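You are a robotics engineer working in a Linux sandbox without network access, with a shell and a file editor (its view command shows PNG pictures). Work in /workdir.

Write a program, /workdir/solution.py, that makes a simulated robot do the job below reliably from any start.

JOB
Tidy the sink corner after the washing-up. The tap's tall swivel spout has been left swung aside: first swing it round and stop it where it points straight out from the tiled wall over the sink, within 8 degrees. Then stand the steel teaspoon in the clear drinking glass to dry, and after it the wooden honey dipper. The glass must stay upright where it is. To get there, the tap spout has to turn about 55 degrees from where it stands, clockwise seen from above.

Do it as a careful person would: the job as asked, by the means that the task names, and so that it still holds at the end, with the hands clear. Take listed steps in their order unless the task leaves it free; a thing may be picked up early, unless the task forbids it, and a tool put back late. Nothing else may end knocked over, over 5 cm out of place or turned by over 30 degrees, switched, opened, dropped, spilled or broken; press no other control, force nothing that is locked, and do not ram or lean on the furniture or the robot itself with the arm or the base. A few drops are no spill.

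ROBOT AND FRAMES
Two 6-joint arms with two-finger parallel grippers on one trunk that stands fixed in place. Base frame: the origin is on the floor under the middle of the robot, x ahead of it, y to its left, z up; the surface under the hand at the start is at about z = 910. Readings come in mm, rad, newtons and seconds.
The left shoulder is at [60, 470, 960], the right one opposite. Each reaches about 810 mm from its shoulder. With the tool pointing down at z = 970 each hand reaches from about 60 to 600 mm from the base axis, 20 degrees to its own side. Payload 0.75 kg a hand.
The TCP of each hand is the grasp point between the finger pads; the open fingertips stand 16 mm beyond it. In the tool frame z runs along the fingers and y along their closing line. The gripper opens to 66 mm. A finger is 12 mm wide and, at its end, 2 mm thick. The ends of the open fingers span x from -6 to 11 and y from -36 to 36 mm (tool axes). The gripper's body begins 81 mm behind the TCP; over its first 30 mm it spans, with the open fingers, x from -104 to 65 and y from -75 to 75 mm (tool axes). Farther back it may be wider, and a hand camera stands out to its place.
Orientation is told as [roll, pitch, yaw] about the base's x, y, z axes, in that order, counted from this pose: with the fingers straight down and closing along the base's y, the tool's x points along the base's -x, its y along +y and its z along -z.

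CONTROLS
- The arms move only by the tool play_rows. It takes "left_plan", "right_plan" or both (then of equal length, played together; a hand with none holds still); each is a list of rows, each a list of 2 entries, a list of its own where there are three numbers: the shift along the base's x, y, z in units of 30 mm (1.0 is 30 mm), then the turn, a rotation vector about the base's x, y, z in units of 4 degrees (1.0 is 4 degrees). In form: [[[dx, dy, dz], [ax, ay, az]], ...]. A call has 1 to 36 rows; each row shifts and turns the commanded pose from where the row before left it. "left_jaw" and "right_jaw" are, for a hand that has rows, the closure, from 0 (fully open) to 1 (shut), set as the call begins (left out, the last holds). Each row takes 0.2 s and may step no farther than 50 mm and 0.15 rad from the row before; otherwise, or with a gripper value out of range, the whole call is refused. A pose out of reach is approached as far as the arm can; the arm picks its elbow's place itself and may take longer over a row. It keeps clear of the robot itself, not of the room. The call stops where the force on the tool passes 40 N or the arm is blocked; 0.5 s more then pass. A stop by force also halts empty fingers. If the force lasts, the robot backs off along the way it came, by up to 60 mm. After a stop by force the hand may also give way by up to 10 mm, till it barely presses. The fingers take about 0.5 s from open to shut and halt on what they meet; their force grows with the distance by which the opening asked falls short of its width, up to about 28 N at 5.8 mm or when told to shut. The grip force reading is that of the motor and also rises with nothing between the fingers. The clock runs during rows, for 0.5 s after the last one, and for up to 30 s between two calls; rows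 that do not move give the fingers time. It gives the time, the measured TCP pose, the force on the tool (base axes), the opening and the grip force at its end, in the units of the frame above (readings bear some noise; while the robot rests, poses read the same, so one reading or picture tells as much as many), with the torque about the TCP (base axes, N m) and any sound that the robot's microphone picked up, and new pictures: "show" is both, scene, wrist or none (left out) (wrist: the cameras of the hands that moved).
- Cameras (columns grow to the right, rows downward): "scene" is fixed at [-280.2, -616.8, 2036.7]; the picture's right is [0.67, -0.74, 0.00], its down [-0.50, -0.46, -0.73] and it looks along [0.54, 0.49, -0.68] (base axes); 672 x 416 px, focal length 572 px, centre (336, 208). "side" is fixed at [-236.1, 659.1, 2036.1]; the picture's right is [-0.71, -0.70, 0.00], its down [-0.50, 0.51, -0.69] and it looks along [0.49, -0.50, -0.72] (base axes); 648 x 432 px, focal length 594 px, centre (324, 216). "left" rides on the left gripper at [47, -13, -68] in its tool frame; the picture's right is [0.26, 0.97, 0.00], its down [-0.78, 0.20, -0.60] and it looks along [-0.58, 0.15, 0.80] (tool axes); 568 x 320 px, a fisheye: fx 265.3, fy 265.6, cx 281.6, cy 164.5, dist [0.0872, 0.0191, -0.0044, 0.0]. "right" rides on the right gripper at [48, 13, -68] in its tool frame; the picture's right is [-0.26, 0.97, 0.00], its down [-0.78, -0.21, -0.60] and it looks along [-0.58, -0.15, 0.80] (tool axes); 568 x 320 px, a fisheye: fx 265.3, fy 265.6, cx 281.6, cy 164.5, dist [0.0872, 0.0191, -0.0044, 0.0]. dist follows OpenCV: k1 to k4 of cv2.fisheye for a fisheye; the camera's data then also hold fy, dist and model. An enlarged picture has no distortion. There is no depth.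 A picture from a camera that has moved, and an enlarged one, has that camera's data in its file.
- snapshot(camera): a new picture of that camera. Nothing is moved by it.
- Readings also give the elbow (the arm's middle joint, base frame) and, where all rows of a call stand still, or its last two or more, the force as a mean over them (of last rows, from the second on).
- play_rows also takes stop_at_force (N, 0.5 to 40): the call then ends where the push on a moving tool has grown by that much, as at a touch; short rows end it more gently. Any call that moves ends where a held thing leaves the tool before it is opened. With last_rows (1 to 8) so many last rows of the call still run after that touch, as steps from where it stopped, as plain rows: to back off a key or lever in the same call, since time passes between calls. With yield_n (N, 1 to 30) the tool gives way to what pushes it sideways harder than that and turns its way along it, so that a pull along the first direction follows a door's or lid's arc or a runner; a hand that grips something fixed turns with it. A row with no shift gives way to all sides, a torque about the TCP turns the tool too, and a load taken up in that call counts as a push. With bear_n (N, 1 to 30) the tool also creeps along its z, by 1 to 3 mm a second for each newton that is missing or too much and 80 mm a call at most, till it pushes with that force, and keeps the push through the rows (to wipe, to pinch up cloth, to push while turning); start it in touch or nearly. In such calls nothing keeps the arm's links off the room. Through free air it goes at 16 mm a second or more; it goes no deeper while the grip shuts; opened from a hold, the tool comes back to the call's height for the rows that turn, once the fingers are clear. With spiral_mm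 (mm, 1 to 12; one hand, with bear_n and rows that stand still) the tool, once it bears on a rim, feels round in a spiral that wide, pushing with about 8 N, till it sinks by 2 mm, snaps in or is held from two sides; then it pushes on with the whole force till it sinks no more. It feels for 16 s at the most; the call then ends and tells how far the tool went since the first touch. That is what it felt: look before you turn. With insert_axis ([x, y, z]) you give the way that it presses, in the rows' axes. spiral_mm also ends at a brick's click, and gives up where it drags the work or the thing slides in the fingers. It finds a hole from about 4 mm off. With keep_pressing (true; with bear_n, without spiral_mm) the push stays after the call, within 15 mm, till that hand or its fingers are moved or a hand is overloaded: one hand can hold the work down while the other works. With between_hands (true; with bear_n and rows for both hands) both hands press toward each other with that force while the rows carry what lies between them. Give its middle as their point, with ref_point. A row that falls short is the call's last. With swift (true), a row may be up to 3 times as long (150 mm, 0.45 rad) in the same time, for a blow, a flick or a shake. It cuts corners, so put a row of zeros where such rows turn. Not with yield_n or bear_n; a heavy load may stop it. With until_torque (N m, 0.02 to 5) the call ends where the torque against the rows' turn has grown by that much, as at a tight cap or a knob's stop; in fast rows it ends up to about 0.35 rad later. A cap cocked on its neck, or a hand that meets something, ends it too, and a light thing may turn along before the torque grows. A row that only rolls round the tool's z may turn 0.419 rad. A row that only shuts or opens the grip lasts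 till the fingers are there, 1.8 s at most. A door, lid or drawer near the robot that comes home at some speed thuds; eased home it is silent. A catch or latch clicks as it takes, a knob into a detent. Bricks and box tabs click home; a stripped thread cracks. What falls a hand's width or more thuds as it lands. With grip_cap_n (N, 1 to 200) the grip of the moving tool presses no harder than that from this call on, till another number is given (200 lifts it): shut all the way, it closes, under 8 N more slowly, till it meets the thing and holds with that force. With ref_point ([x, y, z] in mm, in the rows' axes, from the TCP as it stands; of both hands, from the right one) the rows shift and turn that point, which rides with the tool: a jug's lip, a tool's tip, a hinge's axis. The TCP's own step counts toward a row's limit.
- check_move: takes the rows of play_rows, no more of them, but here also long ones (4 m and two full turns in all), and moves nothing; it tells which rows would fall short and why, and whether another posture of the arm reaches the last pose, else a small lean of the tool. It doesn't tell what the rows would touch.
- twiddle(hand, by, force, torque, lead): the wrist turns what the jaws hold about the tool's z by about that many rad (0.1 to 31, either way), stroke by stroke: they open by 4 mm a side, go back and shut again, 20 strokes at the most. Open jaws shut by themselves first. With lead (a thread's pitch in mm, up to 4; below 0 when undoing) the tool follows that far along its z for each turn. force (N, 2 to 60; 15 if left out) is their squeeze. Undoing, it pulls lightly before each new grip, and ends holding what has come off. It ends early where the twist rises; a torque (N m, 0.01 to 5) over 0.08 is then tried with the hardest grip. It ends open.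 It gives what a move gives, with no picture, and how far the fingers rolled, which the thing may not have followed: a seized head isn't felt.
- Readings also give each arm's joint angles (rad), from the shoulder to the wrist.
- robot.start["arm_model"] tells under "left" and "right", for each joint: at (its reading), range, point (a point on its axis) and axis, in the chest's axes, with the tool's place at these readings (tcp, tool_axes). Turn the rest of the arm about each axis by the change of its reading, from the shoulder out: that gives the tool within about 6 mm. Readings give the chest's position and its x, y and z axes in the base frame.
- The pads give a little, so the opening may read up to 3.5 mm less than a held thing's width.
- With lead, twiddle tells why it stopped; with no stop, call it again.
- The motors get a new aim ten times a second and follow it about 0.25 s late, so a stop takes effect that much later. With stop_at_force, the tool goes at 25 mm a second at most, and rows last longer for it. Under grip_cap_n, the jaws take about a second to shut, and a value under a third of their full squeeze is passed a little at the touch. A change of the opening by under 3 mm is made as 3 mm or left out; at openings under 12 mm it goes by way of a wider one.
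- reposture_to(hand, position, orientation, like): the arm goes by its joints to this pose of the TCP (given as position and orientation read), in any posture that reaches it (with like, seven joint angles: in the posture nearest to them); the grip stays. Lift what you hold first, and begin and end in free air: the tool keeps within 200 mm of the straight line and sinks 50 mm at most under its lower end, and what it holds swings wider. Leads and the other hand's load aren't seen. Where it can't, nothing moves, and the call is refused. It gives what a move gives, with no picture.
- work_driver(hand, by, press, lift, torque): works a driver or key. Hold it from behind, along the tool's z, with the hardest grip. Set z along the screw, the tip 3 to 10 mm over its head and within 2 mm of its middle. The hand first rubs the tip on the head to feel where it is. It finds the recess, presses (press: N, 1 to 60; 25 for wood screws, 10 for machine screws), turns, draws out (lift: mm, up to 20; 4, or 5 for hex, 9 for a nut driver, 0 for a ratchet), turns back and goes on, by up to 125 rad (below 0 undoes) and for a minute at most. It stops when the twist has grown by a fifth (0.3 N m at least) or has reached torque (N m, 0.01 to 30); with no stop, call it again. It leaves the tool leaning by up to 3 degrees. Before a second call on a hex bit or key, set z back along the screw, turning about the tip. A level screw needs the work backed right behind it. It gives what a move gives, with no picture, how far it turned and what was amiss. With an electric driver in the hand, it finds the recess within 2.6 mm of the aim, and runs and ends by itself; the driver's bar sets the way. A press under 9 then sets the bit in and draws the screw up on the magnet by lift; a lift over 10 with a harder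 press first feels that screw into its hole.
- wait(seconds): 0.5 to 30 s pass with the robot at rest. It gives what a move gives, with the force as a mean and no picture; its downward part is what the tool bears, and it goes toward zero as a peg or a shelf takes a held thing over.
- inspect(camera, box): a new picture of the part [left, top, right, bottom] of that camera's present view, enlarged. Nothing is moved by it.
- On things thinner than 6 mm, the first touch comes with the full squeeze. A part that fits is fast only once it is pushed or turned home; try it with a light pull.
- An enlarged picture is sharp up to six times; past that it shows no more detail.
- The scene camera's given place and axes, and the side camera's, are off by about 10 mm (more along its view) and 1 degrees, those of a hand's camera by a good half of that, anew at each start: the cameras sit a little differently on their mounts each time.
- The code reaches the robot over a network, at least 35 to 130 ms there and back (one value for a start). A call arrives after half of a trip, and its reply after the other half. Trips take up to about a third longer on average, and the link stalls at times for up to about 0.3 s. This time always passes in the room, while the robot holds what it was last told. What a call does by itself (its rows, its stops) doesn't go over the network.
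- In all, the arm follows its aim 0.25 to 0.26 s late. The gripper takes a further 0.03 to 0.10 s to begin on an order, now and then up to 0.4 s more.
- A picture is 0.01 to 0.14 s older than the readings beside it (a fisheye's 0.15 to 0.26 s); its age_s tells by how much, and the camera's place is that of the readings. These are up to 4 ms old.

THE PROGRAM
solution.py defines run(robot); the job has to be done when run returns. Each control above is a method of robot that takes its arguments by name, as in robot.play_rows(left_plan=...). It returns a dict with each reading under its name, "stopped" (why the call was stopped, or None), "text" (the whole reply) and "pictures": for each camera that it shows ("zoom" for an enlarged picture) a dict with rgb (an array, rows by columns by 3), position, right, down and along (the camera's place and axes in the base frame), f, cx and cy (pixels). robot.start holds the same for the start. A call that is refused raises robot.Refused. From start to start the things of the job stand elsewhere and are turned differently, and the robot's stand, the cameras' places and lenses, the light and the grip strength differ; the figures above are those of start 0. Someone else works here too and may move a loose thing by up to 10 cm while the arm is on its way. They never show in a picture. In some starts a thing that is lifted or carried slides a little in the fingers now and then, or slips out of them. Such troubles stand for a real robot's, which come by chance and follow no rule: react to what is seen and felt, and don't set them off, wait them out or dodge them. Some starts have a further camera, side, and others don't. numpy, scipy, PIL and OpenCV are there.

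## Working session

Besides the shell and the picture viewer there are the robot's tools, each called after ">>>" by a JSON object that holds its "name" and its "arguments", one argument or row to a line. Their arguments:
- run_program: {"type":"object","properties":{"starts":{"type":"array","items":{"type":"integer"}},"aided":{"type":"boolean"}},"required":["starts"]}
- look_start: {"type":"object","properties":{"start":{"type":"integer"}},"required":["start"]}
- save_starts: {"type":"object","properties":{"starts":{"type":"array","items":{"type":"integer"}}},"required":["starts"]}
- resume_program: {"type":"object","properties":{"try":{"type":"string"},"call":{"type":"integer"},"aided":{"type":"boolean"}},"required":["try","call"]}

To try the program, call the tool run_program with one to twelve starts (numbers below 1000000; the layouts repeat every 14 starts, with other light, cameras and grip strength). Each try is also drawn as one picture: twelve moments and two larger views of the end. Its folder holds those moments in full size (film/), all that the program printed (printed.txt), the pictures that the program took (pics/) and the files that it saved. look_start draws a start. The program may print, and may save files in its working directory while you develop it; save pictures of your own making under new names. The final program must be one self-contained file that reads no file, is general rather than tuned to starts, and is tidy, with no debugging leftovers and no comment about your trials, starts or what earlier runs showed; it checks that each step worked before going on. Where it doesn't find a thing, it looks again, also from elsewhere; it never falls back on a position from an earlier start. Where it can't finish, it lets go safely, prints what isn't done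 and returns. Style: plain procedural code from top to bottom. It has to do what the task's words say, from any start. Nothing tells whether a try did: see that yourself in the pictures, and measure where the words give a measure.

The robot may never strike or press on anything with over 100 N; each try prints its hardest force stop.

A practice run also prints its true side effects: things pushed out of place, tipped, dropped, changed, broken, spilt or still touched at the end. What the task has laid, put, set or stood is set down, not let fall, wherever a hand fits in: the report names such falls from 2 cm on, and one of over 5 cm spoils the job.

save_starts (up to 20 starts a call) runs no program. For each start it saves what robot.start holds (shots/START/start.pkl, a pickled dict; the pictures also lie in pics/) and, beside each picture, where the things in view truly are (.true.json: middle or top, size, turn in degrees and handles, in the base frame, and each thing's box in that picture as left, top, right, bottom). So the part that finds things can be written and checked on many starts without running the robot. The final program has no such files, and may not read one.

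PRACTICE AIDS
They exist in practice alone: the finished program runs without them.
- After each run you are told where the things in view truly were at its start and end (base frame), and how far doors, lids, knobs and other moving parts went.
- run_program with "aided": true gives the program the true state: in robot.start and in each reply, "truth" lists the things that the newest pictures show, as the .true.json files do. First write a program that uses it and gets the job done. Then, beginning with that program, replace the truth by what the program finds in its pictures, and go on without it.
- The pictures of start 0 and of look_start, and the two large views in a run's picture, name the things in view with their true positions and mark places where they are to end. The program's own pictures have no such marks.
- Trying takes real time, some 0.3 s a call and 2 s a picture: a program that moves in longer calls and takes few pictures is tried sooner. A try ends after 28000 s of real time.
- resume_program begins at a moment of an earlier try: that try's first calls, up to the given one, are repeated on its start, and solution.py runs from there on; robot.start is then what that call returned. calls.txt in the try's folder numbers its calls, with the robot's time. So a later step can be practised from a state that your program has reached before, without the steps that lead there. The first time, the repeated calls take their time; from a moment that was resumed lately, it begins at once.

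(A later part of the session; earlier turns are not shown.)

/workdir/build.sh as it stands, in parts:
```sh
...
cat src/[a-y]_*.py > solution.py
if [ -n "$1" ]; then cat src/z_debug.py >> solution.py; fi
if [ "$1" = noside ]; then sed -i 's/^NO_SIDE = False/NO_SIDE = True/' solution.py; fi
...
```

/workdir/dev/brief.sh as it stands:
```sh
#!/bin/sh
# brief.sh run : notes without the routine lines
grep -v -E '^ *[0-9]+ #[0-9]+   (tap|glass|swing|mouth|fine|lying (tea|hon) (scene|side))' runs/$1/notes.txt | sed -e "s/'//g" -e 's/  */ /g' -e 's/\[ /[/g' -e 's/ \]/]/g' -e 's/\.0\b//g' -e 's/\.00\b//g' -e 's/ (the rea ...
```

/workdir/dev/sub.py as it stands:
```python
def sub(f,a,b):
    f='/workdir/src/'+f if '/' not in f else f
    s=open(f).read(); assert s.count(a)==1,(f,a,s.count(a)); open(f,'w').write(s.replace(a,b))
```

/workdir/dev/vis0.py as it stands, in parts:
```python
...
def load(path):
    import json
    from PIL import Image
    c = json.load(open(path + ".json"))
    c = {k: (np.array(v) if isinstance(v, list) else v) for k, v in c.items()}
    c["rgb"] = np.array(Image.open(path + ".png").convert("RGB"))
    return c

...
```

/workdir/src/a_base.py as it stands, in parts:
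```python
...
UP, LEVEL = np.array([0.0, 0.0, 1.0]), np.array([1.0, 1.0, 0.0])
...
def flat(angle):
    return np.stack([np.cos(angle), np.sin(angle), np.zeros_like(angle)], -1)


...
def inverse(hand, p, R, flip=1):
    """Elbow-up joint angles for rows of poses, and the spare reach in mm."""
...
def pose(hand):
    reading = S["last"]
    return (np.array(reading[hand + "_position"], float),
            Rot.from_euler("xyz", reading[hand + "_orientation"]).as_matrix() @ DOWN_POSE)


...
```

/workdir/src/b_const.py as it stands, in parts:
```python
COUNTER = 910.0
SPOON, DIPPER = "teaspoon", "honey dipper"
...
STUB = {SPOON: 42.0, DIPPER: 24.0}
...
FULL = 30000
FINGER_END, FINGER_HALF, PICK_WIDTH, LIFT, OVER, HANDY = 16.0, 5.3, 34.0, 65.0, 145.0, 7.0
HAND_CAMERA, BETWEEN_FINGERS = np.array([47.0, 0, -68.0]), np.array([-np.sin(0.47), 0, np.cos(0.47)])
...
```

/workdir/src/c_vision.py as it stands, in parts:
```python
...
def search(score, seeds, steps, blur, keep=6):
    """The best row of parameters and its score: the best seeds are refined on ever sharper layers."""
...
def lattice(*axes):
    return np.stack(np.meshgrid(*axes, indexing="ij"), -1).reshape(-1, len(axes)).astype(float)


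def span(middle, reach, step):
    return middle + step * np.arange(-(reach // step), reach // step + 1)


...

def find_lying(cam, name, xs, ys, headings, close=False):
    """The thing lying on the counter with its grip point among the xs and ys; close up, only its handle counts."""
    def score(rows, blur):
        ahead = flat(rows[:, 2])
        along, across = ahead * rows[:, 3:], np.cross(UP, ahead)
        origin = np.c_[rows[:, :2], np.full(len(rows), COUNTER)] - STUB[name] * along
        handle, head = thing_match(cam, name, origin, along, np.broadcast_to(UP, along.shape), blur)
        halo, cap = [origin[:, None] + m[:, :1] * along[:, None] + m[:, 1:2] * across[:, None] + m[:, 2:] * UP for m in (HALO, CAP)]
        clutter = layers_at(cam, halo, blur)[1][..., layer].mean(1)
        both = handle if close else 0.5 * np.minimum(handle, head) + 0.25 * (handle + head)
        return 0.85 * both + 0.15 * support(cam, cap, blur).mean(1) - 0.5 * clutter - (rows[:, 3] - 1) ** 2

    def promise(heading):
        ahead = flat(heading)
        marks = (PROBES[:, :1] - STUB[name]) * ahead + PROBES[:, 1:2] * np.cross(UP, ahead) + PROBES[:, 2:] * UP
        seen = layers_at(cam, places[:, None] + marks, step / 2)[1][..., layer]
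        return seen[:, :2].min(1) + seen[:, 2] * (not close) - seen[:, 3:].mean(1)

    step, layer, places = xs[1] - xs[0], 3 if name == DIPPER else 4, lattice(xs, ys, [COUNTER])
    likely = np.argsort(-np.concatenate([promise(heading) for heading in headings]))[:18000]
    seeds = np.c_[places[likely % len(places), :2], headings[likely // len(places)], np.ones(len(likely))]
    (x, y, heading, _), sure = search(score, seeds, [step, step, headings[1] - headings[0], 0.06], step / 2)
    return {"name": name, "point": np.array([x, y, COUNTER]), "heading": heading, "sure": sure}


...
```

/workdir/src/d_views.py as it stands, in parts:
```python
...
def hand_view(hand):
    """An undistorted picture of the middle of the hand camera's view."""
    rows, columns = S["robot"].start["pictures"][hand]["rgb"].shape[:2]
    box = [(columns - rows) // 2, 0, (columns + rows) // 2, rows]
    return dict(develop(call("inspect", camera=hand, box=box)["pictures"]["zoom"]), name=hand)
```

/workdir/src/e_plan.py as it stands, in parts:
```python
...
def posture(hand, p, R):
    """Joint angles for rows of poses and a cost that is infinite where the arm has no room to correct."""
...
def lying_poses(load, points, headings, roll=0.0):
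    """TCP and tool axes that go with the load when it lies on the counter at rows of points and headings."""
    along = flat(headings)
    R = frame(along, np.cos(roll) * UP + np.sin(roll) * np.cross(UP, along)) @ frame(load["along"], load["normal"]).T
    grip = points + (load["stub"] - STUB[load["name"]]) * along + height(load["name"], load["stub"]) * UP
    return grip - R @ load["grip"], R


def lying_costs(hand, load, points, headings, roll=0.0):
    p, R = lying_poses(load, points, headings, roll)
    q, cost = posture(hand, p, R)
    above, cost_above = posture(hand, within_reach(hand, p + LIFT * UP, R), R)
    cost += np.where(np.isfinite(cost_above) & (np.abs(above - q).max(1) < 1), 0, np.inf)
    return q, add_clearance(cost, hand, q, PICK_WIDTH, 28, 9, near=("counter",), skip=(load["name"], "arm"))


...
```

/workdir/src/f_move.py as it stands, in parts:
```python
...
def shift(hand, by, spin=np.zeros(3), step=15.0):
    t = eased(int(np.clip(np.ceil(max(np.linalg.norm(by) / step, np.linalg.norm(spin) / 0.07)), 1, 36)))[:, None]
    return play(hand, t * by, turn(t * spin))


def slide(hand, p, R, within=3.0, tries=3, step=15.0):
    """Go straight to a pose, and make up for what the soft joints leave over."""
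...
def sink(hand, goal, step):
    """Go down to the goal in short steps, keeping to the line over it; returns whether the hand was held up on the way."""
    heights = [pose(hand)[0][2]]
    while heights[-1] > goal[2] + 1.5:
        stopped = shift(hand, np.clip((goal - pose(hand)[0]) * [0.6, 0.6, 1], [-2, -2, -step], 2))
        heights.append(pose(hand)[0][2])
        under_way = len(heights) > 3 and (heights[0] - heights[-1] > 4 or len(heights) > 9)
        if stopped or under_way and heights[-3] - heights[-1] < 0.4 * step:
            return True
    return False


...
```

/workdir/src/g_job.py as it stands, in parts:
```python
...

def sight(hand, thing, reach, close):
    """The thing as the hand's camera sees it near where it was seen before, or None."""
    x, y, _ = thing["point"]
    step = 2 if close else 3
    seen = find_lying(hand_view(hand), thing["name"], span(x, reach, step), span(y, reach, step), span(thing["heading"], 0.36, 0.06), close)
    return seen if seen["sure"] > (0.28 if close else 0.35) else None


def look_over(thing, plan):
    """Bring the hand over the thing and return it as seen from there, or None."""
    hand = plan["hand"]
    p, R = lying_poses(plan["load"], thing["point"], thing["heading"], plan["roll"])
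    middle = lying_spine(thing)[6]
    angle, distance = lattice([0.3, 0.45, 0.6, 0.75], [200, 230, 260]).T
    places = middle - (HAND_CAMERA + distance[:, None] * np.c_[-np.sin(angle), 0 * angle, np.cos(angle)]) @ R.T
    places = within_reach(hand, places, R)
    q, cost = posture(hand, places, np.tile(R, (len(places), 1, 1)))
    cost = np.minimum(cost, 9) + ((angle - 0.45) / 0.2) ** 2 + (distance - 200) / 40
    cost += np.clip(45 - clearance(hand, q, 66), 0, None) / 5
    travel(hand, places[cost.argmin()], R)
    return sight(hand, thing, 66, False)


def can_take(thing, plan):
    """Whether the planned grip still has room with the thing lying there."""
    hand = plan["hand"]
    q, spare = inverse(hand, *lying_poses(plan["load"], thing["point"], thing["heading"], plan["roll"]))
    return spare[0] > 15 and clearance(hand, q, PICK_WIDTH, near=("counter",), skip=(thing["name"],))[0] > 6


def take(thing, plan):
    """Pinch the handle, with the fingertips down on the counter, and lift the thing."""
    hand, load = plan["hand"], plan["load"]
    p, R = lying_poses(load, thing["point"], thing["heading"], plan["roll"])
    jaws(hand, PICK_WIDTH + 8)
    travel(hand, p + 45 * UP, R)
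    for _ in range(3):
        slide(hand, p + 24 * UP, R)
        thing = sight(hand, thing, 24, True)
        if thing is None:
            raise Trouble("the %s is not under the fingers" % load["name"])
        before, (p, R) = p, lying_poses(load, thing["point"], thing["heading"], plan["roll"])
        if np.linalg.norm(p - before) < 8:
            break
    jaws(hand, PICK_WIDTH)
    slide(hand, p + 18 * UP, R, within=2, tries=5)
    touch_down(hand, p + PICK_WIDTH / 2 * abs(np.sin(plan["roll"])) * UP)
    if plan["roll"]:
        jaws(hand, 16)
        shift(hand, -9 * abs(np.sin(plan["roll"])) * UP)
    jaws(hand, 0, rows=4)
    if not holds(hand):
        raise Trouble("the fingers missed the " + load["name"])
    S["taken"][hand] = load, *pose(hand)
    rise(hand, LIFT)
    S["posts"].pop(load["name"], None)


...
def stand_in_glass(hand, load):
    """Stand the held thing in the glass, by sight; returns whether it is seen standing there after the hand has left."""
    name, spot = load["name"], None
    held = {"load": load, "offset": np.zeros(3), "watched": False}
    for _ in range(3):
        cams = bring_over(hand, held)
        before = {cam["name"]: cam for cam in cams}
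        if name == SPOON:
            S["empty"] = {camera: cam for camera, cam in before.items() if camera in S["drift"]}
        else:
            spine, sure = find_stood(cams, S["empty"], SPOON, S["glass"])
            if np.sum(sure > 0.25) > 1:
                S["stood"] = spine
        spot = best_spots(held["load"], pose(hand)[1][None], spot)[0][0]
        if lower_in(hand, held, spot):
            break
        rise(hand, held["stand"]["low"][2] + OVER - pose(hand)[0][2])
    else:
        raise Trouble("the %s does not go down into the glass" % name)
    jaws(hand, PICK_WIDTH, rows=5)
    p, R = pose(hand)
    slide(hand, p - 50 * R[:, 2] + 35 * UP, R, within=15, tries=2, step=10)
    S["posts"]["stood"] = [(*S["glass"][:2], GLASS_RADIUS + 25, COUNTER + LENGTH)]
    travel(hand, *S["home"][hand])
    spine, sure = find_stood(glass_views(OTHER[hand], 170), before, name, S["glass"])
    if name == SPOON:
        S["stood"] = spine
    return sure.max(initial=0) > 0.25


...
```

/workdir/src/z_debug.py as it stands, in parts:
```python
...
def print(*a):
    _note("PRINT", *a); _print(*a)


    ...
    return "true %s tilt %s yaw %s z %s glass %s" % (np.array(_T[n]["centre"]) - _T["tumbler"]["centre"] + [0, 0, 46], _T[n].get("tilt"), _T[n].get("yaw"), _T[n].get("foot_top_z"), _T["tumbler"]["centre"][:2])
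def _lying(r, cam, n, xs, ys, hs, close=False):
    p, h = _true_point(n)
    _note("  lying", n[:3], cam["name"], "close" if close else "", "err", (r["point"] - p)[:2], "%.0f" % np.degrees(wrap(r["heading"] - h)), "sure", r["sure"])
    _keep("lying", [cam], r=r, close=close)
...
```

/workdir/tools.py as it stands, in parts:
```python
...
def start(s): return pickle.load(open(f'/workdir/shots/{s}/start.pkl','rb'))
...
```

View /workdir/pics/m.png

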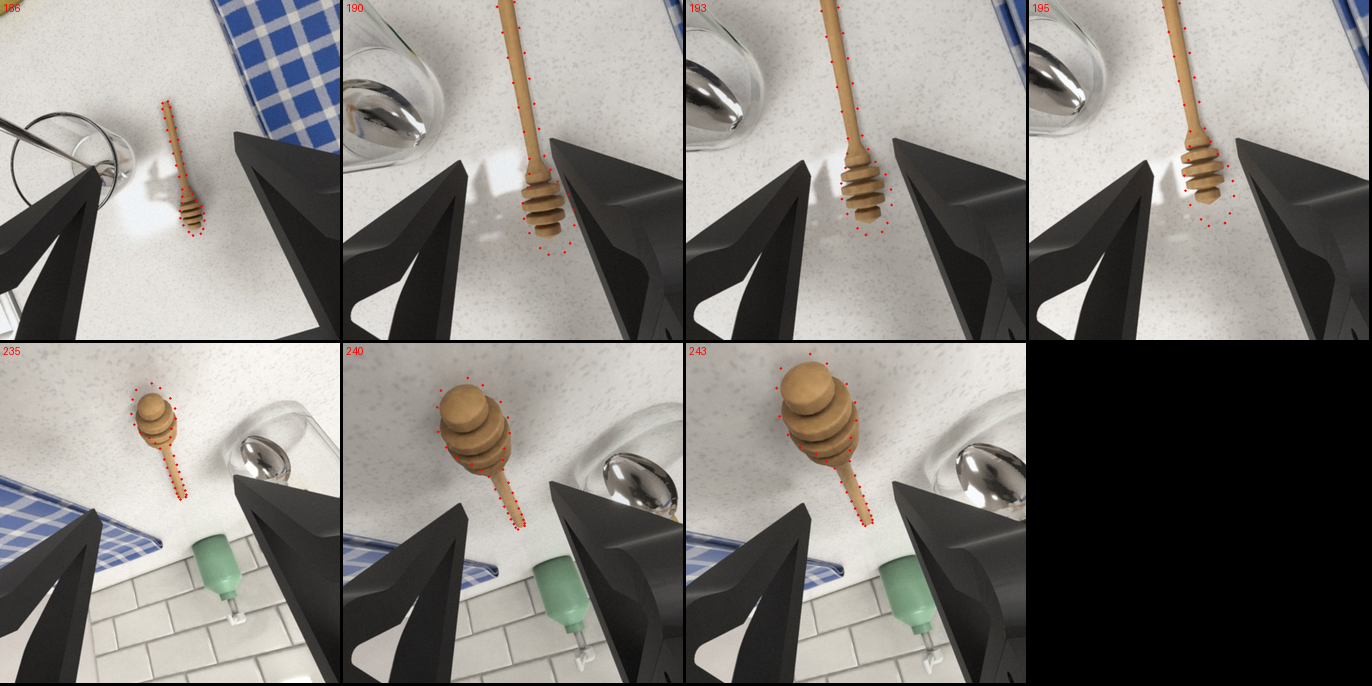

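```bash
cd /workdir && dev/brief.sh 013_start11 230 | head -60; grep -h STOPPED runs/01[0-3]_*/notes.txt | sed -e 's/ (the readings.*measured one//' | cut -c1-200
```

```text
 19 #14 shut 17.40 8.20
 25 #17 SPOUT 4.92 true 5.30
 27 #20 SPOUT -0.59 true -1.10
 30 #22 led -0.59 facing -0.71
 36 #26 SPOUT -1.29 true -1.20
 36 #36 PLAN teaspoon right cost 0.76 tilt 20 side 1 stub 42 roll 0 lay None
 49 #38 lying tea right err [5.3 2.9] 3 sure 0.59
 55 #44 lying tea right close err [7. 1.3] 4 sure 0.68
 68 #59 touch [0.9 0. -3.7] [1.4, 0.6, 8]
 70 #60 shut 6.80 29.30
 83 #72 held 6.70 [scene 0.79, side 0.67, left 0.85] sure [44. 20. 64.] d [-5.3 -9.9 4.5] stub 41.40 turn 3 tip [-8.5 -11.8 144.1] mid [-4.2 0.1 213.] true [-4. 1. 213.] tilt 80 yaw -113 z [1053, 1193]
 83 #72 SPOT [-4. -6. 0.] pitch 33 short [1.] room [14.2]
 94 #78 sink 12 [1. 1. -2.4] [10.2, 10.5, 7]
 94 #85 held 6.70 [scene 0.76, side 0.48, left 0.80] sure [36. 66.] d [6.4 -4.2 -0.9] stub 39.69 turn 0 tip [3.3 -10.2 105.1] mid [7.5 2.1 173.9] true [2. 8. 176.] tilt 79 yaw -113 z [1016, 1156]
 100 #96 held 6.70 [scene 0.71, side 0.54, left 0.79] sure [32. 16. 61.] d [0. 0.9 1.4] stub 38.94 turn 0 tip [-3.8 -5. 106.8] mid [-0.1 6.4 175.8] true [-6. 12. 178.] tilt 80 yaw -115 z [1018, 1158]
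 118 #116 sink 5 [-0.2 -0.3 -0.5] [2, 3.5, 6.5]
 118 #123 held 6.70 [scene 0.71, side 0.24, left 0.79] sure [46. 56.] d [-0.9 1.1 0.3] stub 38.04 turn 1 tip [-1.3 0.9 33.1] mid [-0.1 8.1 102.7] true [-2. 12. 104.] tilt 82 yaw -110 z [944, 1084]
 126 #131 sink 4 blocked [0.9 0.3 2.5] [6.3, 6.5, 9.4]
 126 #138 held 6.70 [scene 0.69, side 0.23, left 0.72] sure [46. 54.] d [0.4 -0.2 0.8] stub 39.96 turn 5 tip [-3.7 -7.6 13.5] mid [-0.7 3.8 82.5] true [-2. 9. 81.] tilt 82 yaw -112 z [921, 1061]
 141 #146 STOOD [scene 0.80, side 0.80, left 0.80] [30. 30. 49.] hd -118 mid [2.5 10.7 67.5] true [4. 12. 67.] tilt 54 yaw -118 z [916, 1039]
 150 #159 PLAN honey dipper right cost 3.39 tilt -10 side 1 stub 24 roll 0 lay None
 162 #162 lying hon right err [1.9 1.4] 3 sure 0.87
 168 #166 STOPPED stopped in row 2 (right hand): the force on the tool passed its limit at 40 N [(right, [20, 11.9, 5.6], array([11.]))]
 169 #168 lying hon right close err [6. 9.4] 2 sure 0.86
 171 #171 lying hon right close err [5.6 7.7] 2 sure 0.79
 179 #179 STOPPED stopped in row 1 (right hand): the force on the tool passed its limit at 40 N [(right, [19.4, 13.8, 7.8], array([10.]))]
 179 #179 PRINT Trying again: the fingers did not find the counter
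 188 #194 PLAN honey dipper right cost 3.27 tilt -10 side 1 stub 24 roll 0 lay None
 199 #197 lying hon right err [2.8 2.2] 3 sure 0.87
 205 #201 STOPPED stopped in row 1 (right hand): the force on the tool passed its limit at 40 N [(right, [4.2, 3, 0.4], array([9.]))]
 206 #203 lying hon right close err [3.9 6.9] 3 sure 0.80
 217 #215 touch [-0.8 -0.1 -1.] [-18.6, -13.2, -8]
 219 #216 shut 7.40 29.10
 233 #228 held 7.40 [scene 0.72, side 0.62, left 0.75] sure [67. 61. 79.] d [4.3 -11.8 8.9] stub 22.80 turn 5 tip [10.8 -6.3 160.9] mid [14.8 -8.4 230.9] true [14. -11. 231.] tilt 95 yaw 140 z [1070, 1212]
 233 #228 STOOD [] [22. 32. 46.] hd -96 mid [-4.4 9.4 73.8] true [4. 12. 67.] tilt 54 yaw -118 z [916, 1039]
 233 #228 SPOT [12. 8. 0.] pitch -13 short [2.3] room [4.]
 245 #233 sink 12 [-0.9 -0.1 -1.1] [4.6, 3.5, 4.6]
 245 #240 held 7.40 [scene 0.70, side 0.52, left 0.77] sure [71. 52. 78.] d [1.3 2.1 -6.2] stub 28.05 turn 1 tip [13.7 7.5 109.] mid [17.4 7.2 179.1] true [16. 4. 180.] tilt 95 yaw 140 z [1019, 1161]
 258 #253 sink 5 [-0.4 0.4 0.1] [3.8, 4.3, 5.1]
 258 #260 held 7.40 [scene 0.71, side 0.48, left 0.70] sure [66. 78.] d [-1.6 -0.4 10.2] stub 22.71 turn 1 tip [10.6 6.8 51.] mid [13.8 7.3 121.1] true [16. 7. 117.] tilt 95 yaw 142 z [956, 1098]
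 267 #270 sink 4 blocked [0.1 -0.5 3.4] [4.3, 2.8, 6.5]
 267 #277 held 7.40 [scene 0.64, side 0.49, left 0.70] sure [53. 31. 71.] d [1.6 3.7 -3.6] stub 17.97 turn 1 tip [12.3 8.6 7.8] mid [15.9 10.1 77.8] true [17. 8. 82.] tilt 95 yaw 139 z [921, 1063]
 283 #285 STOOD [scene 0.73, side 0.71, left 0.76] [58. 50. 72.] hd 124 mid [12.8 -7.9 68.9] true [17. -10. 70.] tilt 119 yaw 132 z [913, 1046]
 294 #288 PRINT Done.
 294 #288 END real 576 cpu 65 rss 298 true [1. 14. 68.] tilt 55 yaw -118 z [915, 1040] glass [352, 31] | true [17. -10. 70.] tilt 119 yaw 132 z [913, 1046]
   54 #42 STOPPED stopped in row 6 (left hand): the held thing left the tool; the commanded pose is now the measured one [('left', [-3.7, 1.0, -1.7], array([100.]))]
   83 #68 STOPPED stopped in row 5 (left hand): the held thing left the tool; the commanded pose is now the measured one [('left', [-1.9, -0.3, -1.8], array([103.]))]
  111 #93 STOPPED stopped in row 4 (left hand): the held thing left the tool; the commanded pose is now the measured one [('left', [-1.6, 0.8, -1.4], array([97.]))]
  276 #179 STOPPED stopped in row 1 (right hand): the force on the tool passed its limit at 40 N [('right', [0.1, 0.2, -0.8], array([171.]))]
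  334 #217 STOPPED stopped in row 1 (right hand): the force on the tool passed its limit at 40 N [('right', [-0.7, 0.2, -2.8], array([174.]))]
  168 #166 STOPPED stopped in row 2 (right hand): the force on the tool passed its limit at 40 N [('right', [20.0, 11.9, 5.6], array([11.]))]
  179 #179 STOPPED stopped in row 1 (right hand): the force on the tool passed its limit at 40 N [('right', [19.4, 13.8, 7.8], array([10.]))]
  205 #201 STOPPED stopped in row 1 (right hand): the force on the tool passed its limit at 40 N [('right', [4.2, 3.0, 0.4], array([9.]))]
```

```bash
cd /workdir && python - <<'EOF'
exec(open('dev/sub.py').read())
# B: close sighting
sub('c_vision.py','''def find_lying(cam, name, xs, ys, headings, close=False):
    """The thing lying on the counter with its grip point among the xs and ys; close up, only its handle counts."""
''','''def find_lying(cam, name, xs, ys, headings, stub=None):
    """The thing lying on the counter with its grip point among the xs and ys; given a stub, the part round that counts."""
''')
sub('c_vision.py','''        both = handle if close else 0.5''','''        both = handle if headless else 0.5''')
sub('c_vision.py','''seen[:, 2] * (not close)''','''seen[:, 2] * (not headless)''')
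sub('c_vision.py','''    step, layer, places = xs[1] - xs[0], 3 if name == DIPPER else 4, lattice(xs, ys, [COUNTER])
''','''    headless, beyond = stub == STUB[name], stub - STUB[name] if stub else 0
    step, layer, places = xs[1] - xs[0], 3 if name == DIPPER else 4, lattice(xs, ys, [COUNTER])
''')
sub('c_vision.py','''    (x, y, heading, _), sure = search(score, seeds, [step, step, headings[1] - headings[0], 0.06], step / 2)
    return {"name": name, "point": np.array([x, y, COUNTER]), "heading": heading, "sure": sure}''','''    (x, y, heading, scale), sure = search(score, seeds, [step, step, headings[1] - headings[0], 0.06], step / 2)
    return {"name": name, "point": [x, y, COUNTER] + (scale - 1) * beyond * flat(heading), "heading": heading, "sure": sure}''')
sub('g_job.py','''def sight(hand, thing, reach, close):
    """The thing as the hand's camera sees it near where it was seen before, or None."""
    x, y, _ = thing["point"]
    step = 2 if close else 3
    seen = find_lying(hand_view(hand), thing["name"], span(x, reach, step), span(y, reach, step), span(thing["heading"], 0.36, 0.06), close)
    return seen if seen["sure"] > (0.28 if close else 0.35) else None''','''def sight(hand, thing, stub=None):
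    """The thing as the hand's camera sees it near where it was seen before, or None; the stub is given from close up."""
    reach, step, least = (24, 2, 0.28) if stub else (66, 3, 0.35)
    xs, ys = (span(middle, reach, step) for middle in thing["point"][:2])
    seen = find_lying(hand_view(hand), thing["name"], xs, ys, span(thing["heading"], 0.36, 0.06), stub)
    return seen if seen["sure"] > least else None''')
sub('g_job.py','return sight(hand, thing, 66, False)','return sight(hand, thing)')
sub('g_job.py','''        slide(hand, p + 24 * UP, R)
        thing = sight(hand, thing, 24, True)''','''        slide(hand, p + HOVER * UP, R)
        thing = sight(hand, thing, load["stub"])''')
sub('b_const.py','FINGER_END, FINGER_HALF, PICK_WIDTH, LIFT, OVER, HANDY = 16.0, 5.3, 34.0, 65.0, 145.0, 7.0','FINGER_END, FINGER_HALF, PICK_WIDTH, HOVER, LIFT, OVER, HANDY = 16.0, 5.3, 34.0, 24.0, 65.0, 145.0, 7.0')
# A: hover reach
sub('e_plan.py','''    q, cost = posture(hand, p, R)
    above, cost_above''','''    q, cost = inverse(hand, p, R)[0], posture(hand, p + HOVER * UP, R)[1]
    above, cost_above''')
sub('g_job.py','''    q, spare = inverse(hand, *lying_poses(plan["load"], thing["point"], thing["heading"], plan["roll"]))
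    return spare[0] > 15 and''','''    p, R = lying_poses(plan["load"], thing["point"], thing["heading"], plan["roll"])
    q, spare = inverse(hand, [p, p + HOVER * UP], [R, R])
    return spare[1] > 12 and''')
sub('f_move.py','''    heights = [pose(hand)[0][2]]
    while heights[-1] > goal[2] + 1.5:
        stopped = shift(hand, np.clip((goal - pose(hand)[0]) * [0.6, 0.6, 1], [-2, -2, -step], 2))
        heights.append(pose(hand)[0][2])''','''    heights, stops = [pose(hand)[0][2]], 0
    while heights[-1] > goal[2] + 1.5:
        if shift(hand, np.clip((goal - pose(hand)[0]) * [0.6, 0.6, 1], [-2, -2, -step], 2)):
            heights, stops = [], stops + 1
        heights.append(pose(hand)[0][2])''')
sub('f_move.py','''        if stopped or under_way and''','''        if stops > 2 or under_way and''')
# C: release
sub('g_job.py','''    slide(hand, p - 50 * R[:, 2] + 35 * UP, R, within=15, tries=2, step=10)
''','''    slide(hand, p + 40 * UP, R, within=12, step=10)
    slide(hand, p + 50 * UP - 50 * R[:, 2], R, within=15, tries=2)
''')
sub('z_debug.py','def _lying(r, cam, n, xs, ys, hs, close=False):','def _lying(r, cam, n, xs, ys, hs, close=None):')
EOF
./build.sh noside; sed -n 1,12p dev/t_plan3.py | cut -c1-200
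```

```text
1414 solution.py
__name__='x'
exec(open('/workdir/dev/t_plan2.py').read())
import collections
rng=np.random.default_rng(1); C=collections.Counter()
def seg(c,h): return np.array(c[:2])+np.linspace(-70,70,8)[:,None]*flat(h)[:2]
n=0
while n<110:
    y0=rng.choice([295,345,395]); g=np.array([rng.uniform(270,600),rng.uniform(-95,y0-320)])
    cs=np.array([rng.uniform(260,500),rng.uniform(-200,50)]); cd=np.array([rng.uniform(340,650),rng.uniform(y0-575,-60)]); hs,hd=rng.uniform(-np.pi,np.pi,2)
    a,b=seg(cs,hs),seg(cd,hd)
    if cdist(a,b).min()<40 or cdist(np.r_[a,b],g[None]).min()<65 or a[:,0].min()<205 or b[:,1].min()<y0-590 or cdist(b,[[708,y0-400]]).min()<65 or (a[:,1]>y0-285).any() and a[:,0].max()>315: continue
    n+=1
```

>>> {"name": "run_program", "arguments": {
  "starts": [39,38,32,31,37,34],
  "aided": true
}}

```text
start 39: the program ran to its end; ended at 295 s after 284 calls; force stops 0; side effects: none; picture: runs/016_start39/film.png
truly, at the start (base frame, mm): tap spout middle [733.0, 281.0, 1182.0], turned to 55.0 degrees (shut 0.0, open 60.0); teaspoon middle [369.0, -137.0, 917.0], turned -169.0 degrees; tumbler middle [352.0, 31.0, 956.0], turned 19.0 degrees; honey dipper middle [521.0, -162.0, 922.0], turned -134.0 degrees; tea towel middle [488.0, -373.0, 913.0], its own corners [[313.0, -271.0, 911.0], [316.0, -276.0, 913.0], [322.0, -274.0, 914.0], [327.0, -274.0, 916.0]], 27% lying open; mini oven temperature dial middle [411.0, 784.0, 1102.0], turned to 0.0 degrees (shut 0.0, open 270.0); mini oven timer dial middle [411.0, 784.0, 1004.0], turned to 0.0 degrees (shut 0.0, open 270.0)
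truly, at the end (base frame, mm): tap spout middle [700.0, 344.0, 1182.0], turned to 1.1 degrees (shut 0.0, open 60.0); teaspoon middle [361.0, 40.0, 977.0], turned -120.0 degrees; tumbler middle [352.0, 31.0, 956.0], turned 19.0 degrees; honey dipper middle [357.0, 57.0, 989.0], turned -145.0 degrees; tea towel middle [488.0, -373.0, 913.0], its own corners [[313.0, -271.0, 911.0], [316.0, -276.0, 913.0], [322.0, -274.0, 914.0], [327.0, -274.0, 916.0]], 27% lying open; mini oven temperature dial middle [411.0, 784.0, 1102.0], turned to 0.0 degrees (shut 0.0, open 270.0); mini oven timer dial middle [411.0, 784.0, 1004.0], turned to 0.0 degrees (shut 0.0, open 270.0)
truly, parts that move: tap spout turns from 0 (shut) to 60 (open) degrees: 55 at the start, 1.1 to 55 on the way, 1.1 at the end; mini oven temperature dial turns from 0 (shut) to 270 (open) degrees: 0 at the start, 0 to 0 on the way, 0 at the end; mini oven timer dial turns from 0 (shut) to 270 (open) degrees: 0 at the start, 0 to 0 on the way, 0 at the end; tap lever turns from 0 (shut) to 40 (open) degrees: 0 at the start, 0 to 0 on the way, 0 at the end; washing-up liquid pump slides from 0 (shut) to 13 (open) mm: -0 at the start, -0 to -0 on the way, -0 at the end; sink unit cupboard door turns from 0 (shut) to 94 (open) degrees: 0 at the start, 0 to 0 on the way, 0 at the end
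Done.

start 38: the program ran to its end; ended at 476 s after 413 calls; force stops 0; side effects: none; picture: runs/016_start38/film.png
truly, at the start (base frame, mm): tap spout middle [733.0, 281.0, 1182.0], turned to 55.0 degrees (shut 0.0, open 60.0); teaspoon middle [282.0, -126.0, 917.0], turned 4.0 degrees; tumbler middle [484.0, -88.0, 956.0], turned 82.0 degrees; honey dipper middle [452.0, -167.0, 922.0], turned 173.0 degrees; tea towel middle [488.0, -373.0, 913.0], its own corners [[313.0, -271.0, 911.0], [316.0, -276.0, 913.0], [322.0, -274.0, 914.0], [327.0, -274.0, 916.0]], 27% lying open; mini oven temperature dial middle [411.0, 784.0, 1102.0], turned to 0.0 degrees (shut 0.0, open 270.0); mini oven timer dial middle [411.0, 784.0, 1004.0], turned to 0.0 degrees (shut 0.0, open 270.0)
truly, at the end (base frame, mm): tap spout middle [700.0, 348.0, 1182.0], turned to -1.9 degrees (shut 0.0, open 60.0); teaspoon middle [490.0, -74.0, 978.0], turned -141.0 degrees; tumbler middle [484.0, -88.0, 956.0], turned 82.0 degrees; honey dipper middle [508.0, -77.0, 988.0], turned -122.0 degrees; tea towel middle [488.0, -373.0, 913.0], its own corners [[313.0, -271.0, 911.0], [316.0, -276.0, 913.0], [322.0, -274.0, 914.0], [327.0, -274.0, 916.0]], 27% lying open; mini oven temperature dial middle [411.0, 784.0, 1102.0], turned to 0.0 degrees (shut 0.0, open 270.0); mini oven timer dial middle [411.0, 784.0, 1004.0], turned to 0.0 degrees (shut 0.0, open 270.0)
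truly, parts that move: tap spout turns from 0 (shut) to 60 (open) degrees: 55 at the start, -1.9 to 55 on the way, -1.9 at the end; mini oven temperature dial turns from 0 (shut) to 270 (open) degrees: 0 at the start, 0 to 0 on the way, 0 at the end; mini oven timer dial turns from 0 (shut) to 270 (open) degrees: 0 at the start, 0 to 0 on the way, 0 at the end; tap lever turns from 0 (shut) to 40 (open) degrees: 0 at the start, 0 to 0 on the way, 0 at the end; washing-up liquid pump slides from 0 (shut) to 13 (open) mm: -0 at the start, -0 to -0 on the way, -0 at the end; sink unit cupboard door turns from 0 (shut) to 94 (open) degrees: 0 at the start, 0 to 0 on the way, 0 at the end
Trying again: the right hand lost what it held
Trying again: the teaspoon is not where it was seen
Trying again: the honey dipper is not where it was seen
Done.

start 32: the program ran to its end; ended at 407 s after 364 calls; force stops 0; side effects: none; picture: runs/016_start32/film.png
truly, at the start (base frame, mm): tap spout middle [733.0, 281.0, 1182.0], turned to 55.0 degrees (shut 0.0, open 60.0); teaspoon middle [433.0, -148.0, 917.0], turned 12.0 degrees; tumbler middle [590.0, 12.0, 956.0], turned -42.0 degrees; honey dipper middle [632.0, -191.0, 922.0], turned -22.0 degrees; tea towel middle [488.0, -373.0, 913.0], its own corners [[313.0, -271.0, 911.0], [316.0, -276.0, 913.0], [322.0, -274.0, 914.0], [327.0, -274.0, 916.0]], 27% lying open; mini oven timer dial middle [411.0, 784.0, 1004.0], turned to 0.0 degrees (shut 0.0, open 270.0)
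truly, at the end (base frame, mm): tap spout middle [700.0, 351.0, 1182.0], turned to -4.3 degrees (shut 0.0, open 60.0); teaspoon middle [570.0, -7.0, 987.0], turned 48.0 degrees; tumbler middle [590.0, 12.0, 956.0], turned -42.0 degrees; honey dipper middle [577.0, 42.0, 989.0], turned -39.0 degrees; tea towel middle [488.0, -373.0, 913.0], its own corners [[313.0, -271.0, 911.0], [316.0, -276.0, 913.0], [322.0, -274.0, 914.0], [327.0, -274.0, 916.0]], 27% lying open; mini oven timer dial middle [411.0, 784.0, 1004.0], turned to 0.0 degrees (shut 0.0, open 270.0)
truly, parts that move: tap spout turns from 0 (shut) to 60 (open) degrees: 55 at the start, -4.3 to 55.1 on the way, -4.3 at the end; mini oven timer dial turns from 0 (shut) to 270 (open) degrees: 0 at the start, 0 to 0 on the way, 0 at the end; mini oven temperature dial turns from 0 (shut) to 270 (open) degrees: 0 at the start, 0 to 0 on the way, 0 at the end; tap lever turns from 0 (shut) to 40 (open) degrees: 0 at the start, 0 to 0 on the way, 0 at the end; washing-up liquid pump slides from 0 (shut) to 13 (open) mm: -0 at the start, -0 to -0 on the way, -0 at the end
Trying again: the honey dipper is not where it was seen
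Done.

start 31: the program ran to its end; ended at 326 s after 325 calls; force stops 0; side effects: none; picture: runs/016_start31/film.png
truly, at the start (base frame, mm): tap spout middle [733.0, 281.0, 1182.0], turned to 55.0 degrees (shut 0.0, open 60.0); teaspoon middle [349.0, -45.0, 917.0], turned 60.0 degrees; tumbler middle [537.0, 11.0, 956.0], turned 170.0 degrees; honey dipper middle [469.0, -142.0, 922.0], turned -53.0 degrees; tea towel middle [488.0, -373.0, 913.0], its own corners [[313.0, -271.0, 911.0], [316.0, -276.0, 913.0], [322.0, -274.0, 914.0], [327.0, -274.0, 916.0]], 27% lying open; mini oven temperature dial middle [411.0, 784.0, 1102.0], turned to 0.0 degrees (shut 0.0, open 270.0); mini oven timer dial middle [411.0, 784.0, 1004.0], turned to 0.0 degrees (shut 0.0, open 270.0)
truly, at the end (base frame, mm): tap spout middle [700.0, 344.0, 1182.0], turned to 0.6 degrees (shut 0.0, open 60.0); teaspoon middle [550.0, 8.0, 978.0], turned -177.0 degrees; tumbler middle [537.0, 11.0, 956.0], turned 170.0 degrees; honey dipper middle [548.0, 36.0, 991.0], turned -97.0 degrees; tea towel middle [488.0, -373.0, 913.0], its own corners [[313.0, -271.0, 911.0], [316.0, -276.0, 913.0], [322.0, -274.0, 914.0], [327.0, -274.0, 916.0]], 27% lying open; mini oven temperature dial middle [411.0, 784.0, 1102.0], turned to 0.0 degrees (shut 0.0, open 270.0); mini oven timer dial middle [411.0, 784.0, 1004.0], turned to 0.0 degrees (shut 0.0, open 270.0)
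truly, parts that move: tap spout turns from 0 (shut) to 60 (open) degrees: 55 at the start, 0.6 to 55 on the way, 0.6 at the end; mini oven temperature dial turns from 0 (shut) to 270 (open) degrees: 0 at the start, 0 to 0 on the way, 0 at the end; mini oven timer dial turns from 0 (shut) to 270 (open) degrees: 0 at the start, 0 to 0 on the way, 0 at the end; tap lever turns from 0 (shut) to 40 (open) degrees: 0 at the start, 0 to 0 on the way, 0 at the end; washing-up liquid pump slides from 0 (shut) to 13 (open) mm: -0 at the start, -0 to -0 on the way, -0 at the end
Done.

start 37: the program ran to its end; ended at 248 s after 225 calls; force stops 0; side effects: none; picture: runs/016_start37/film.png
truly, at the start (base frame, mm): tap spout middle [733.0, 281.0, 1182.0], turned to 55.0 degrees (shut 0.0, open 60.0); teaspoon middle [312.0, -31.0, 917.0], turned -163.0 degrees; tumbler middle [503.0, -9.0, 956.0], turned -1.0 degrees; honey dipper middle [395.0, -106.0, 922.0], turned -10.0 degrees; tea towel middle [488.0, -373.0, 913.0], its own corners [[313.0, -271.0, 911.0], [316.0, -276.0, 913.0], [322.0, -274.0, 914.0], [327.0, -274.0, 916.0]], 27% lying open; mini oven timer dial middle [411.0, 784.0, 1004.0], turned to 0.0 degrees (shut 0.0, open 270.0)
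truly, at the end (base frame, mm): tap spout middle [700.0, 350.0, 1182.0], turned to -3.6 degrees (shut 0.0, open 60.0); teaspoon middle [513.0, 0.0, 977.0], turned -119.0 degrees; tumbler middle [503.0, -9.0, 956.0], turned -1.0 degrees; honey dipper middle [510.0, 12.0, 987.0], turned -138.0 degrees; tea towel middle [488.0, -373.0, 913.0], its own corners [[313.0, -271.0, 911.0], [316.0, -276.0, 913.0], [322.0, -274.0, 914.0], [327.0, -274.0, 916.0]], 27% lying open; mini oven timer dial middle [411.0, 784.0, 1004.0], turned to 0.0 degrees (shut 0.0, open 270.0)
truly, parts that move: tap spout turns from 0 (shut) to 60 (open) degrees: 55 at the start, -3.6 to 55 on the way, -3.6 at the end; mini oven timer dial turns from 0 (shut) to 270 (open) degrees: 0 at the start, 0 to 0 on the way, 0 at the end; tap lever turns from 0 (shut) to 40 (open) degrees: 0 at the start, 0 to 0 on the way, 0 at the end; washing-up liquid pump slides from 0 (shut) to 13 (open) mm: -0 at the start, -0 to -0 on the way, -0 at the end
Done.

start 34: the program ran to its end; ended at 507 s after 424 calls; force stops 0; side effects: none; picture: runs/016_start34/film.png
truly, at the start (base frame, mm): tap spout middle [733.0, 281.0, 1182.0], turned to 55.0 degrees (shut 0.0, open 60.0); teaspoon middle [314.0, -37.0, 917.0], turned -123.0 degrees; tumbler middle [569.0, 3.0, 956.0], turned -81.0 degrees; honey dipper middle [474.0, -196.0, 922.0], turned 6.0 degrees; tea towel middle [488.0, -373.0, 913.0], its own corners [[313.0, -271.0, 911.0], [316.0, -276.0, 913.0], [322.0, -274.0, 914.0], [327.0, -274.0, 916.0]], 27% lying open; mini oven temperature dial middle [411.0, 784.0, 1102.0], turned to 0.0 degrees (shut 0.0, open 270.0)
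truly, at the end (base frame, mm): tap spout middle [700.0, 344.0, 1182.0], turned to 0.8 degrees (shut 0.0, open 60.0); teaspoon middle [574.0, -9.0, 978.0], turned 96.0 degrees; tumbler middle [569.0, 3.0, 956.0], turned -81.0 degrees; honey dipper middle [544.0, 17.0, 987.0], turned -56.0 degrees; tea towel middle [488.0, -373.0, 913.0], its own corners [[313.0, -271.0, 911.0], [316.0, -276.0, 913.0], [322.0, -274.0, 914.0], [327.0, -274.0, 916.0]], 27% lying open; mini oven temperature dial middle [411.0, 784.0, 1102.0], turned to 0.0 degrees (shut 0.0, open 270.0)
truly, parts that move: tap spout turns from 0 (shut) to 60 (open) degrees: 55 at the start, 0.8 to 55.1 on the way, 0.8 at the end; mini oven temperature dial turns from 0 (shut) to 270 (open) degrees: 0 at the start, 0 to 0 on the way, 0 at the end; tap lever turns from 0 (shut) to 40 (open) degrees: 0 at the start, 0 to 0 on the way, 0 at the end; washing-up liquid pump slides from 0 (shut) to 13 (open) mm: -0 at the start, -0 to -0 on the way, -0 at the end; mini oven timer dial turns from 0 (shut) to 270 (open) degrees: 0 at the start, 0 to 0 on the way, 0 at the end; sink unit cupboard door turns from 0 (shut) to 94 (open) degrees: 0 at the start, 0 to 0 on the way, 0 at the end
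Trying again: the teaspoon could not be seen over the glass
Trying again: the teaspoon could not be seen over the glass
Done.
```

```bash
cd /workdir && dev/brief.sh 016_start34 230 | head -48; echo; dev/brief.sh 016_start38 200 | head -24; grep -E "SPOUT|swing|led" runs/016_start32/notes.txt runs/016_start37/notes.txt | cut -c1-120; python -c "
import pickle,glob
for f in sorted(glob.glob('shots/*/start.pkl'),key=lambda s:int(s.split('/')[1])):
    print(f.split('/')[1], 'side' in pickle.load(open(f,'rb'))['pictures'], end='; ')"
```

```text
 17 #14 shut 18.40 9.90
 23 #18 SPOUT 2.83 true 3.90
 24 #22 SPOUT 0.60 true 0.80
 28 #24 led 0.60 facing 0.15
 34 #29 SPOUT -0.30 true 0.80
 34 #36 PLAN teaspoon left cost 1.83 tilt 15 side 1 stub 42 roll 0 lay None
 45 #39 lying tea left err [-6.3 -7.4] 1 sure 0.54
 50 #44 lying tea left close err [-2.6 -6.3] 1 sure 0.65
 58 #54 touch [0.3 0.1 1.] [-10, 17.4, -2.9]
 60 #55 shut 6.10 33.10
 76 #65 held 6.10 [scene 0.34, right 0.79] sure [54.] d [-9.9 4.8 -8.4] stub 51.30 turn 3 tip [-8.5 8.1 154.6] mid [-7.4 6.8 224.6] true [-9. 2. 227.] tilt 89 yaw 62 z [1067, 1207]
 86 #71 held 6.10 [scene 0.35, right 0.72] sure [34. 45.] d [-8.7 1.4 -0.4] stub 40.86 turn 3 tip [-11.1 4.4 154.6] mid [-8.8 4.9 224.5] true [-10. 3. 229.] tilt 89 yaw 58 z [1069, 1209]
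 97 #77 held 6.10 [scene 0.38, right 0.71] sure [36. 28. 43.] d [-14.1 0.2 -6.5] stub 46.98 turn 3 tip [-9.5 5.1 157.4] mid [-12.5 3.7 227.3] true [-11. 3. 232.] tilt 89 yaw 52 z [1072, 1212]
 97 #77 PRINT Trying again: the teaspoon could not be seen over the glass
 124 #95 touch [0.9 -0.2 -0.6] [8.9, -10.9, 0.1]
 127 #97 LAID
 142 #109 PLAN teaspoon left cost 1.86 tilt 15 side 1 stub 42 roll 0 lay None
 153 #112 lying tea left err [-4.1 -7.1] 0 sure 0.48
 158 #117 lying tea left close err [-2.1 -6.3] -0 sure 0.66
 169 #131 touch [-0.4 -0.6 1.1] [2.7, -5.5, -4.3]
 171 #132 shut 6.10 33
 186 #142 held 6.10 [scene 0.35, right 0.79] sure [53.] d [-9.5 5.8 -8.3] stub 48.78 turn 4 tip [-5.2 12.5 156.1] mid [-5.5 8.9 226.] true [-8. 3. 231.] tilt 88 yaw 73 z [1071, 1211]
 195 #148 held 6.10 [scene 0.38, right 0.71] sure [29. 49.] d [-13.8 -1.4 -8.] stub 49.02 turn 4 tip [-8.7 5.8 158.6] mid [-10.4 2. 228.5] true [-9. 3. 233.] tilt 89 yaw 70 z [1073, 1214]
 207 #154 held 6.10 [scene 0.40, right 0.71] sure [29. 24. 49.] d [-11.2 -0.4 -10.4] stub 48.78 turn 6 tip [-5.3 9.2 159.3] mid [-8.3 3.6 229.] true [-9. 3. 236.] tilt 89 yaw 63 z [1076, 1217]
 207 #154 PRINT Trying again: the teaspoon could not be seen over the glass
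 232 #171 touch [0.3 -0.7 -0.6] [1.1, -2.4, 4.6]
 236 #174 LAID
 250 #186 PLAN teaspoon left cost 1.92 tilt 15 side 1 stub 42 roll 0 lay None
 262 #189 lying tea left err [-4.8 -7.1] 0 sure 0.52
 267 #194 lying tea left close err [-2.2 -4.7] -1 sure 0.66
 280 #210 touch [-1.1 0.7 0.8] [-7.4, 10.4, -6.8]
 282 #211 shut 6.10 33.20
 297 #221 held 6.10 [scene 0.34, right 0.79] sure [56.] d [-9.9 17.1 -9.5] stub 44.58 turn 2 tip [-9.8 22.1 147.4] mid [-8.4 21.7 217.4] true [-10. 4. 227.] tilt 88 yaw 88 z [1067, 1207]
 306 #227 held 6.10 [scene 0.34, right 0.75] sure [30. 45.] d [-19.5 2.5 1.6] stub 41.52 turn 1 tip [-16.8 7.2 157.4] mid [-18.3 7.5 227.4] true [-11. 4. 229.] tilt 89 yaw 83 z [1069, 1209]
 319 #233 held 6.10 [scene 0.36, right 0.71] sure [36. 31. 39.] d [-17.3 0.1 0.] stub 39.60 turn 2 tip [-17.4 7.5 157.1] mid [-17.6 6.4 227.1] true [-11. 5. 232.] tilt 89 yaw 73 z [1072, 1212]
 319 #233 SPOT [0. 2. 0.] pitch 14 short [0.] room [16.4]
 329 #238 sink 12 [2.6 -1.1 -7.2] [24.6, -13.8, 3.8]
 329 #242 held 6.10 [scene 0.39, right 0.69] sure [58.] d [4.5 1.7 -2.1] stub 42.39 turn 6 tip [3.3 14.5 103.9] mid [5.7 4.3 173.1] true [7. -2. 176.] tilt 87 yaw 106 z [1016, 1156]
 333 #250 held 6.10 [scene 0.36, right 0.64] sure [69.] d [-0.6 0.7 -5.] stub 39.24 turn 4 tip [1.1 8.4 96.6] mid [2.1 -5.9 165.1] true [5. -16. 176.] tilt 89 yaw 77 z [1016, 1156]
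 337 #257 held 6.10 [scene 0.41, right 0.61] sure [65.] d [0.4 2.5 0.] stub 44.04 turn 6 tip [1.4 -7.7 98.] mid [1.8 -14.9 167.6] true [4. -24. 176.] tilt 89 yaw 64 z [1016, 1156]
 341 #265 held 6.10 [scene 0.40, right 0.66] sure [69.] d [0.5 -0.4 0.5] stub 43.53 turn 1 tip [-1.4 3.3 96.6] mid [0.6 -4.6 166.1] true [2. -13. 173.] tilt 89 yaw 86 z [1013, 1154]
 357 #284 sink 5 [1.2 0.6 0.5] [5.7, -0.5, 5.3]
 357 #288 held 6.10 [scene 0.24, right 0.65] sure [59.] d [-3.4 -1.6 -2.7] stub 39.36 turn 2 tip [5.2 -3.1 31.7] mid [1.9 -7.4 101.5] true [4. -15. 116.] tilt 91 yaw -9 z [955, 1096]
 363 #294 sink 4 [-0.4 0.2 -0.] [3.9, -3.6, 6.4]
 363 #298 held 6.10 [scene 0.33, right 0.63] sure [63.] d [0.9 -0.4 1.3] stub 38.31 turn 5 tip [0. 6.8 9.1] mid [-1.6 -2.8 78.4] true [1. -13. 92.] tilt 91 yaw -10 z [932, 1073]
 379 #308 STOOD [scene 0.83, right 0.74] [54. 8.] hd 88 mid [4.1 -12.7 67.4] true [2. -13. 67.] tilt 54 yaw 92 z [916, 1038]
 390 #318 PLAN honey dipper right cost 1.22 tilt 10 side -1 stub 24 roll 0 lay None
 400 #321 lying hon right err [3.8 3.8] -5 sure 0.86

 18 #11 shut 15.20 8.10
 23 #13 SPOUT 0.15 true -1.90
 28 #15 led 0.15 facing 1.10
 33 #18 SPOUT -1.16 true -1.90
 47 #33 PLAN teaspoon right cost 0.76 tilt 20 side -1 stub 42 roll 0 lay None
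 52 #35 lying tea right err [-29.3 17.3] 1 sure 0.66
 56 #39 lying tea right close err [-18.2 8.8] -0 sure 0.55
 58 #43 lying tea right close err [-17.7 9.2] -1 sure 0.65
 70 #57 touch [-0.2 0.4 0.6] [-4.7, -6.4, 10.8]
 72 #58 shut 6.80 32.80
 74 #59 STOPPED stopped in row 6 (right hand): the held thing left the tool; the commanded pose is now the measured one [(right, [1, 1.5, 1.1], array([185.]))]
 74 #59 PRINT Trying again: the right hand lost what it held
 95 #77 lying tea right err [-22.4 52.4] 5 sure 0.53
 95 #77 lying hon right err [3.5 55.8] 3 sure 0.78
 102 #79 PLAN teaspoon right cost 0.75 tilt 20 side 1 stub 42 roll 0 lay None
 111 #81 lying tea right err [-17. 8.1] 3 sure 0.51
 111 #81 PRINT Trying again: the teaspoon is not where it was seen
 133 #97 lying tea right err [-23.1 50.4] 5 sure 0.56
 133 #97 lying hon right err [-1. 52.8] 3 sure 0.79
 152 #112 PLAN teaspoon right cost 0.78 tilt 20 side -1 stub 42 roll 0 lay None
 156 #114 lying tea right err [-26.4 18.3] 1 sure 0.48
 161 #119 lying tea right close err [-16.8 8.3] 2 sure 0.62
 164 #123 lying tea right close err [-18.2 9.] 3 sure 0.70
 175 #137 touch [0.2 -0.1 0.9] [-2.6, -6.7, 8.8]
runs/016_start32/notes.txt:   18 #13   swing scene 54.51 0.57 led 50.69
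runs/016_start32/notes.txt:   18 #13 SPOUT 54.36 true 55.10
runs/016_start32/notes.txt:   22 #15 led 54.36 facing -0.36
runs/016_start32/notes.txt:   27 #18   swing scene 60.67 0.58 led 54.00
runs/016_start32/notes.txt:   27 #18 SPOUT 60.16 true 55.10
runs/016_start32/notes.txt:   48 #28   swing scene -7.62 0.59 led 0.10
runs/016_start32/notes.txt:   48 #28 SPOUT -1.56 true -4.20
runs/016_start32/notes.txt:   52 #30 led -1.56 facing -0.36
runs/016_start32/notes.txt:   56 #32   swing scene -11.37 0.63 led -1.92
runs/016_start32/notes.txt:   56 #32 SPOUT -3.28 true -4.30
runs/016_start37/notes.txt:   23 #18   swing scene -2.76 0.53 led 1.88
runs/016_start37/notes.txt:   23 #18 SPOUT -2.35 true -3.50
runs/016_start37/notes.txt:   28 #20 led -2.35 facing 0.36
runs/016_start37/notes.txt:   33 #25   swing scene -3.19 0.67 led -1.99
runs/016_start37/notes.txt:   33 #25 SPOUT -3.35 true -3.60
0 True; 1 True; 2 True; 3 True; 4 True; 5 True; 6 True; 7 True; 8 True; 9 True; 10 True; 11 True; 12 True; 13 True; 14 True; 15 True; 16 True; 17 True; 18 True; 19 True; 20 True; 21 True; 22 True; 23 True; 24 True; 25 True; 26 True; 27 True; 28 True; 29 True; 30 True; 31 True; 32 True; 33 True; 
```

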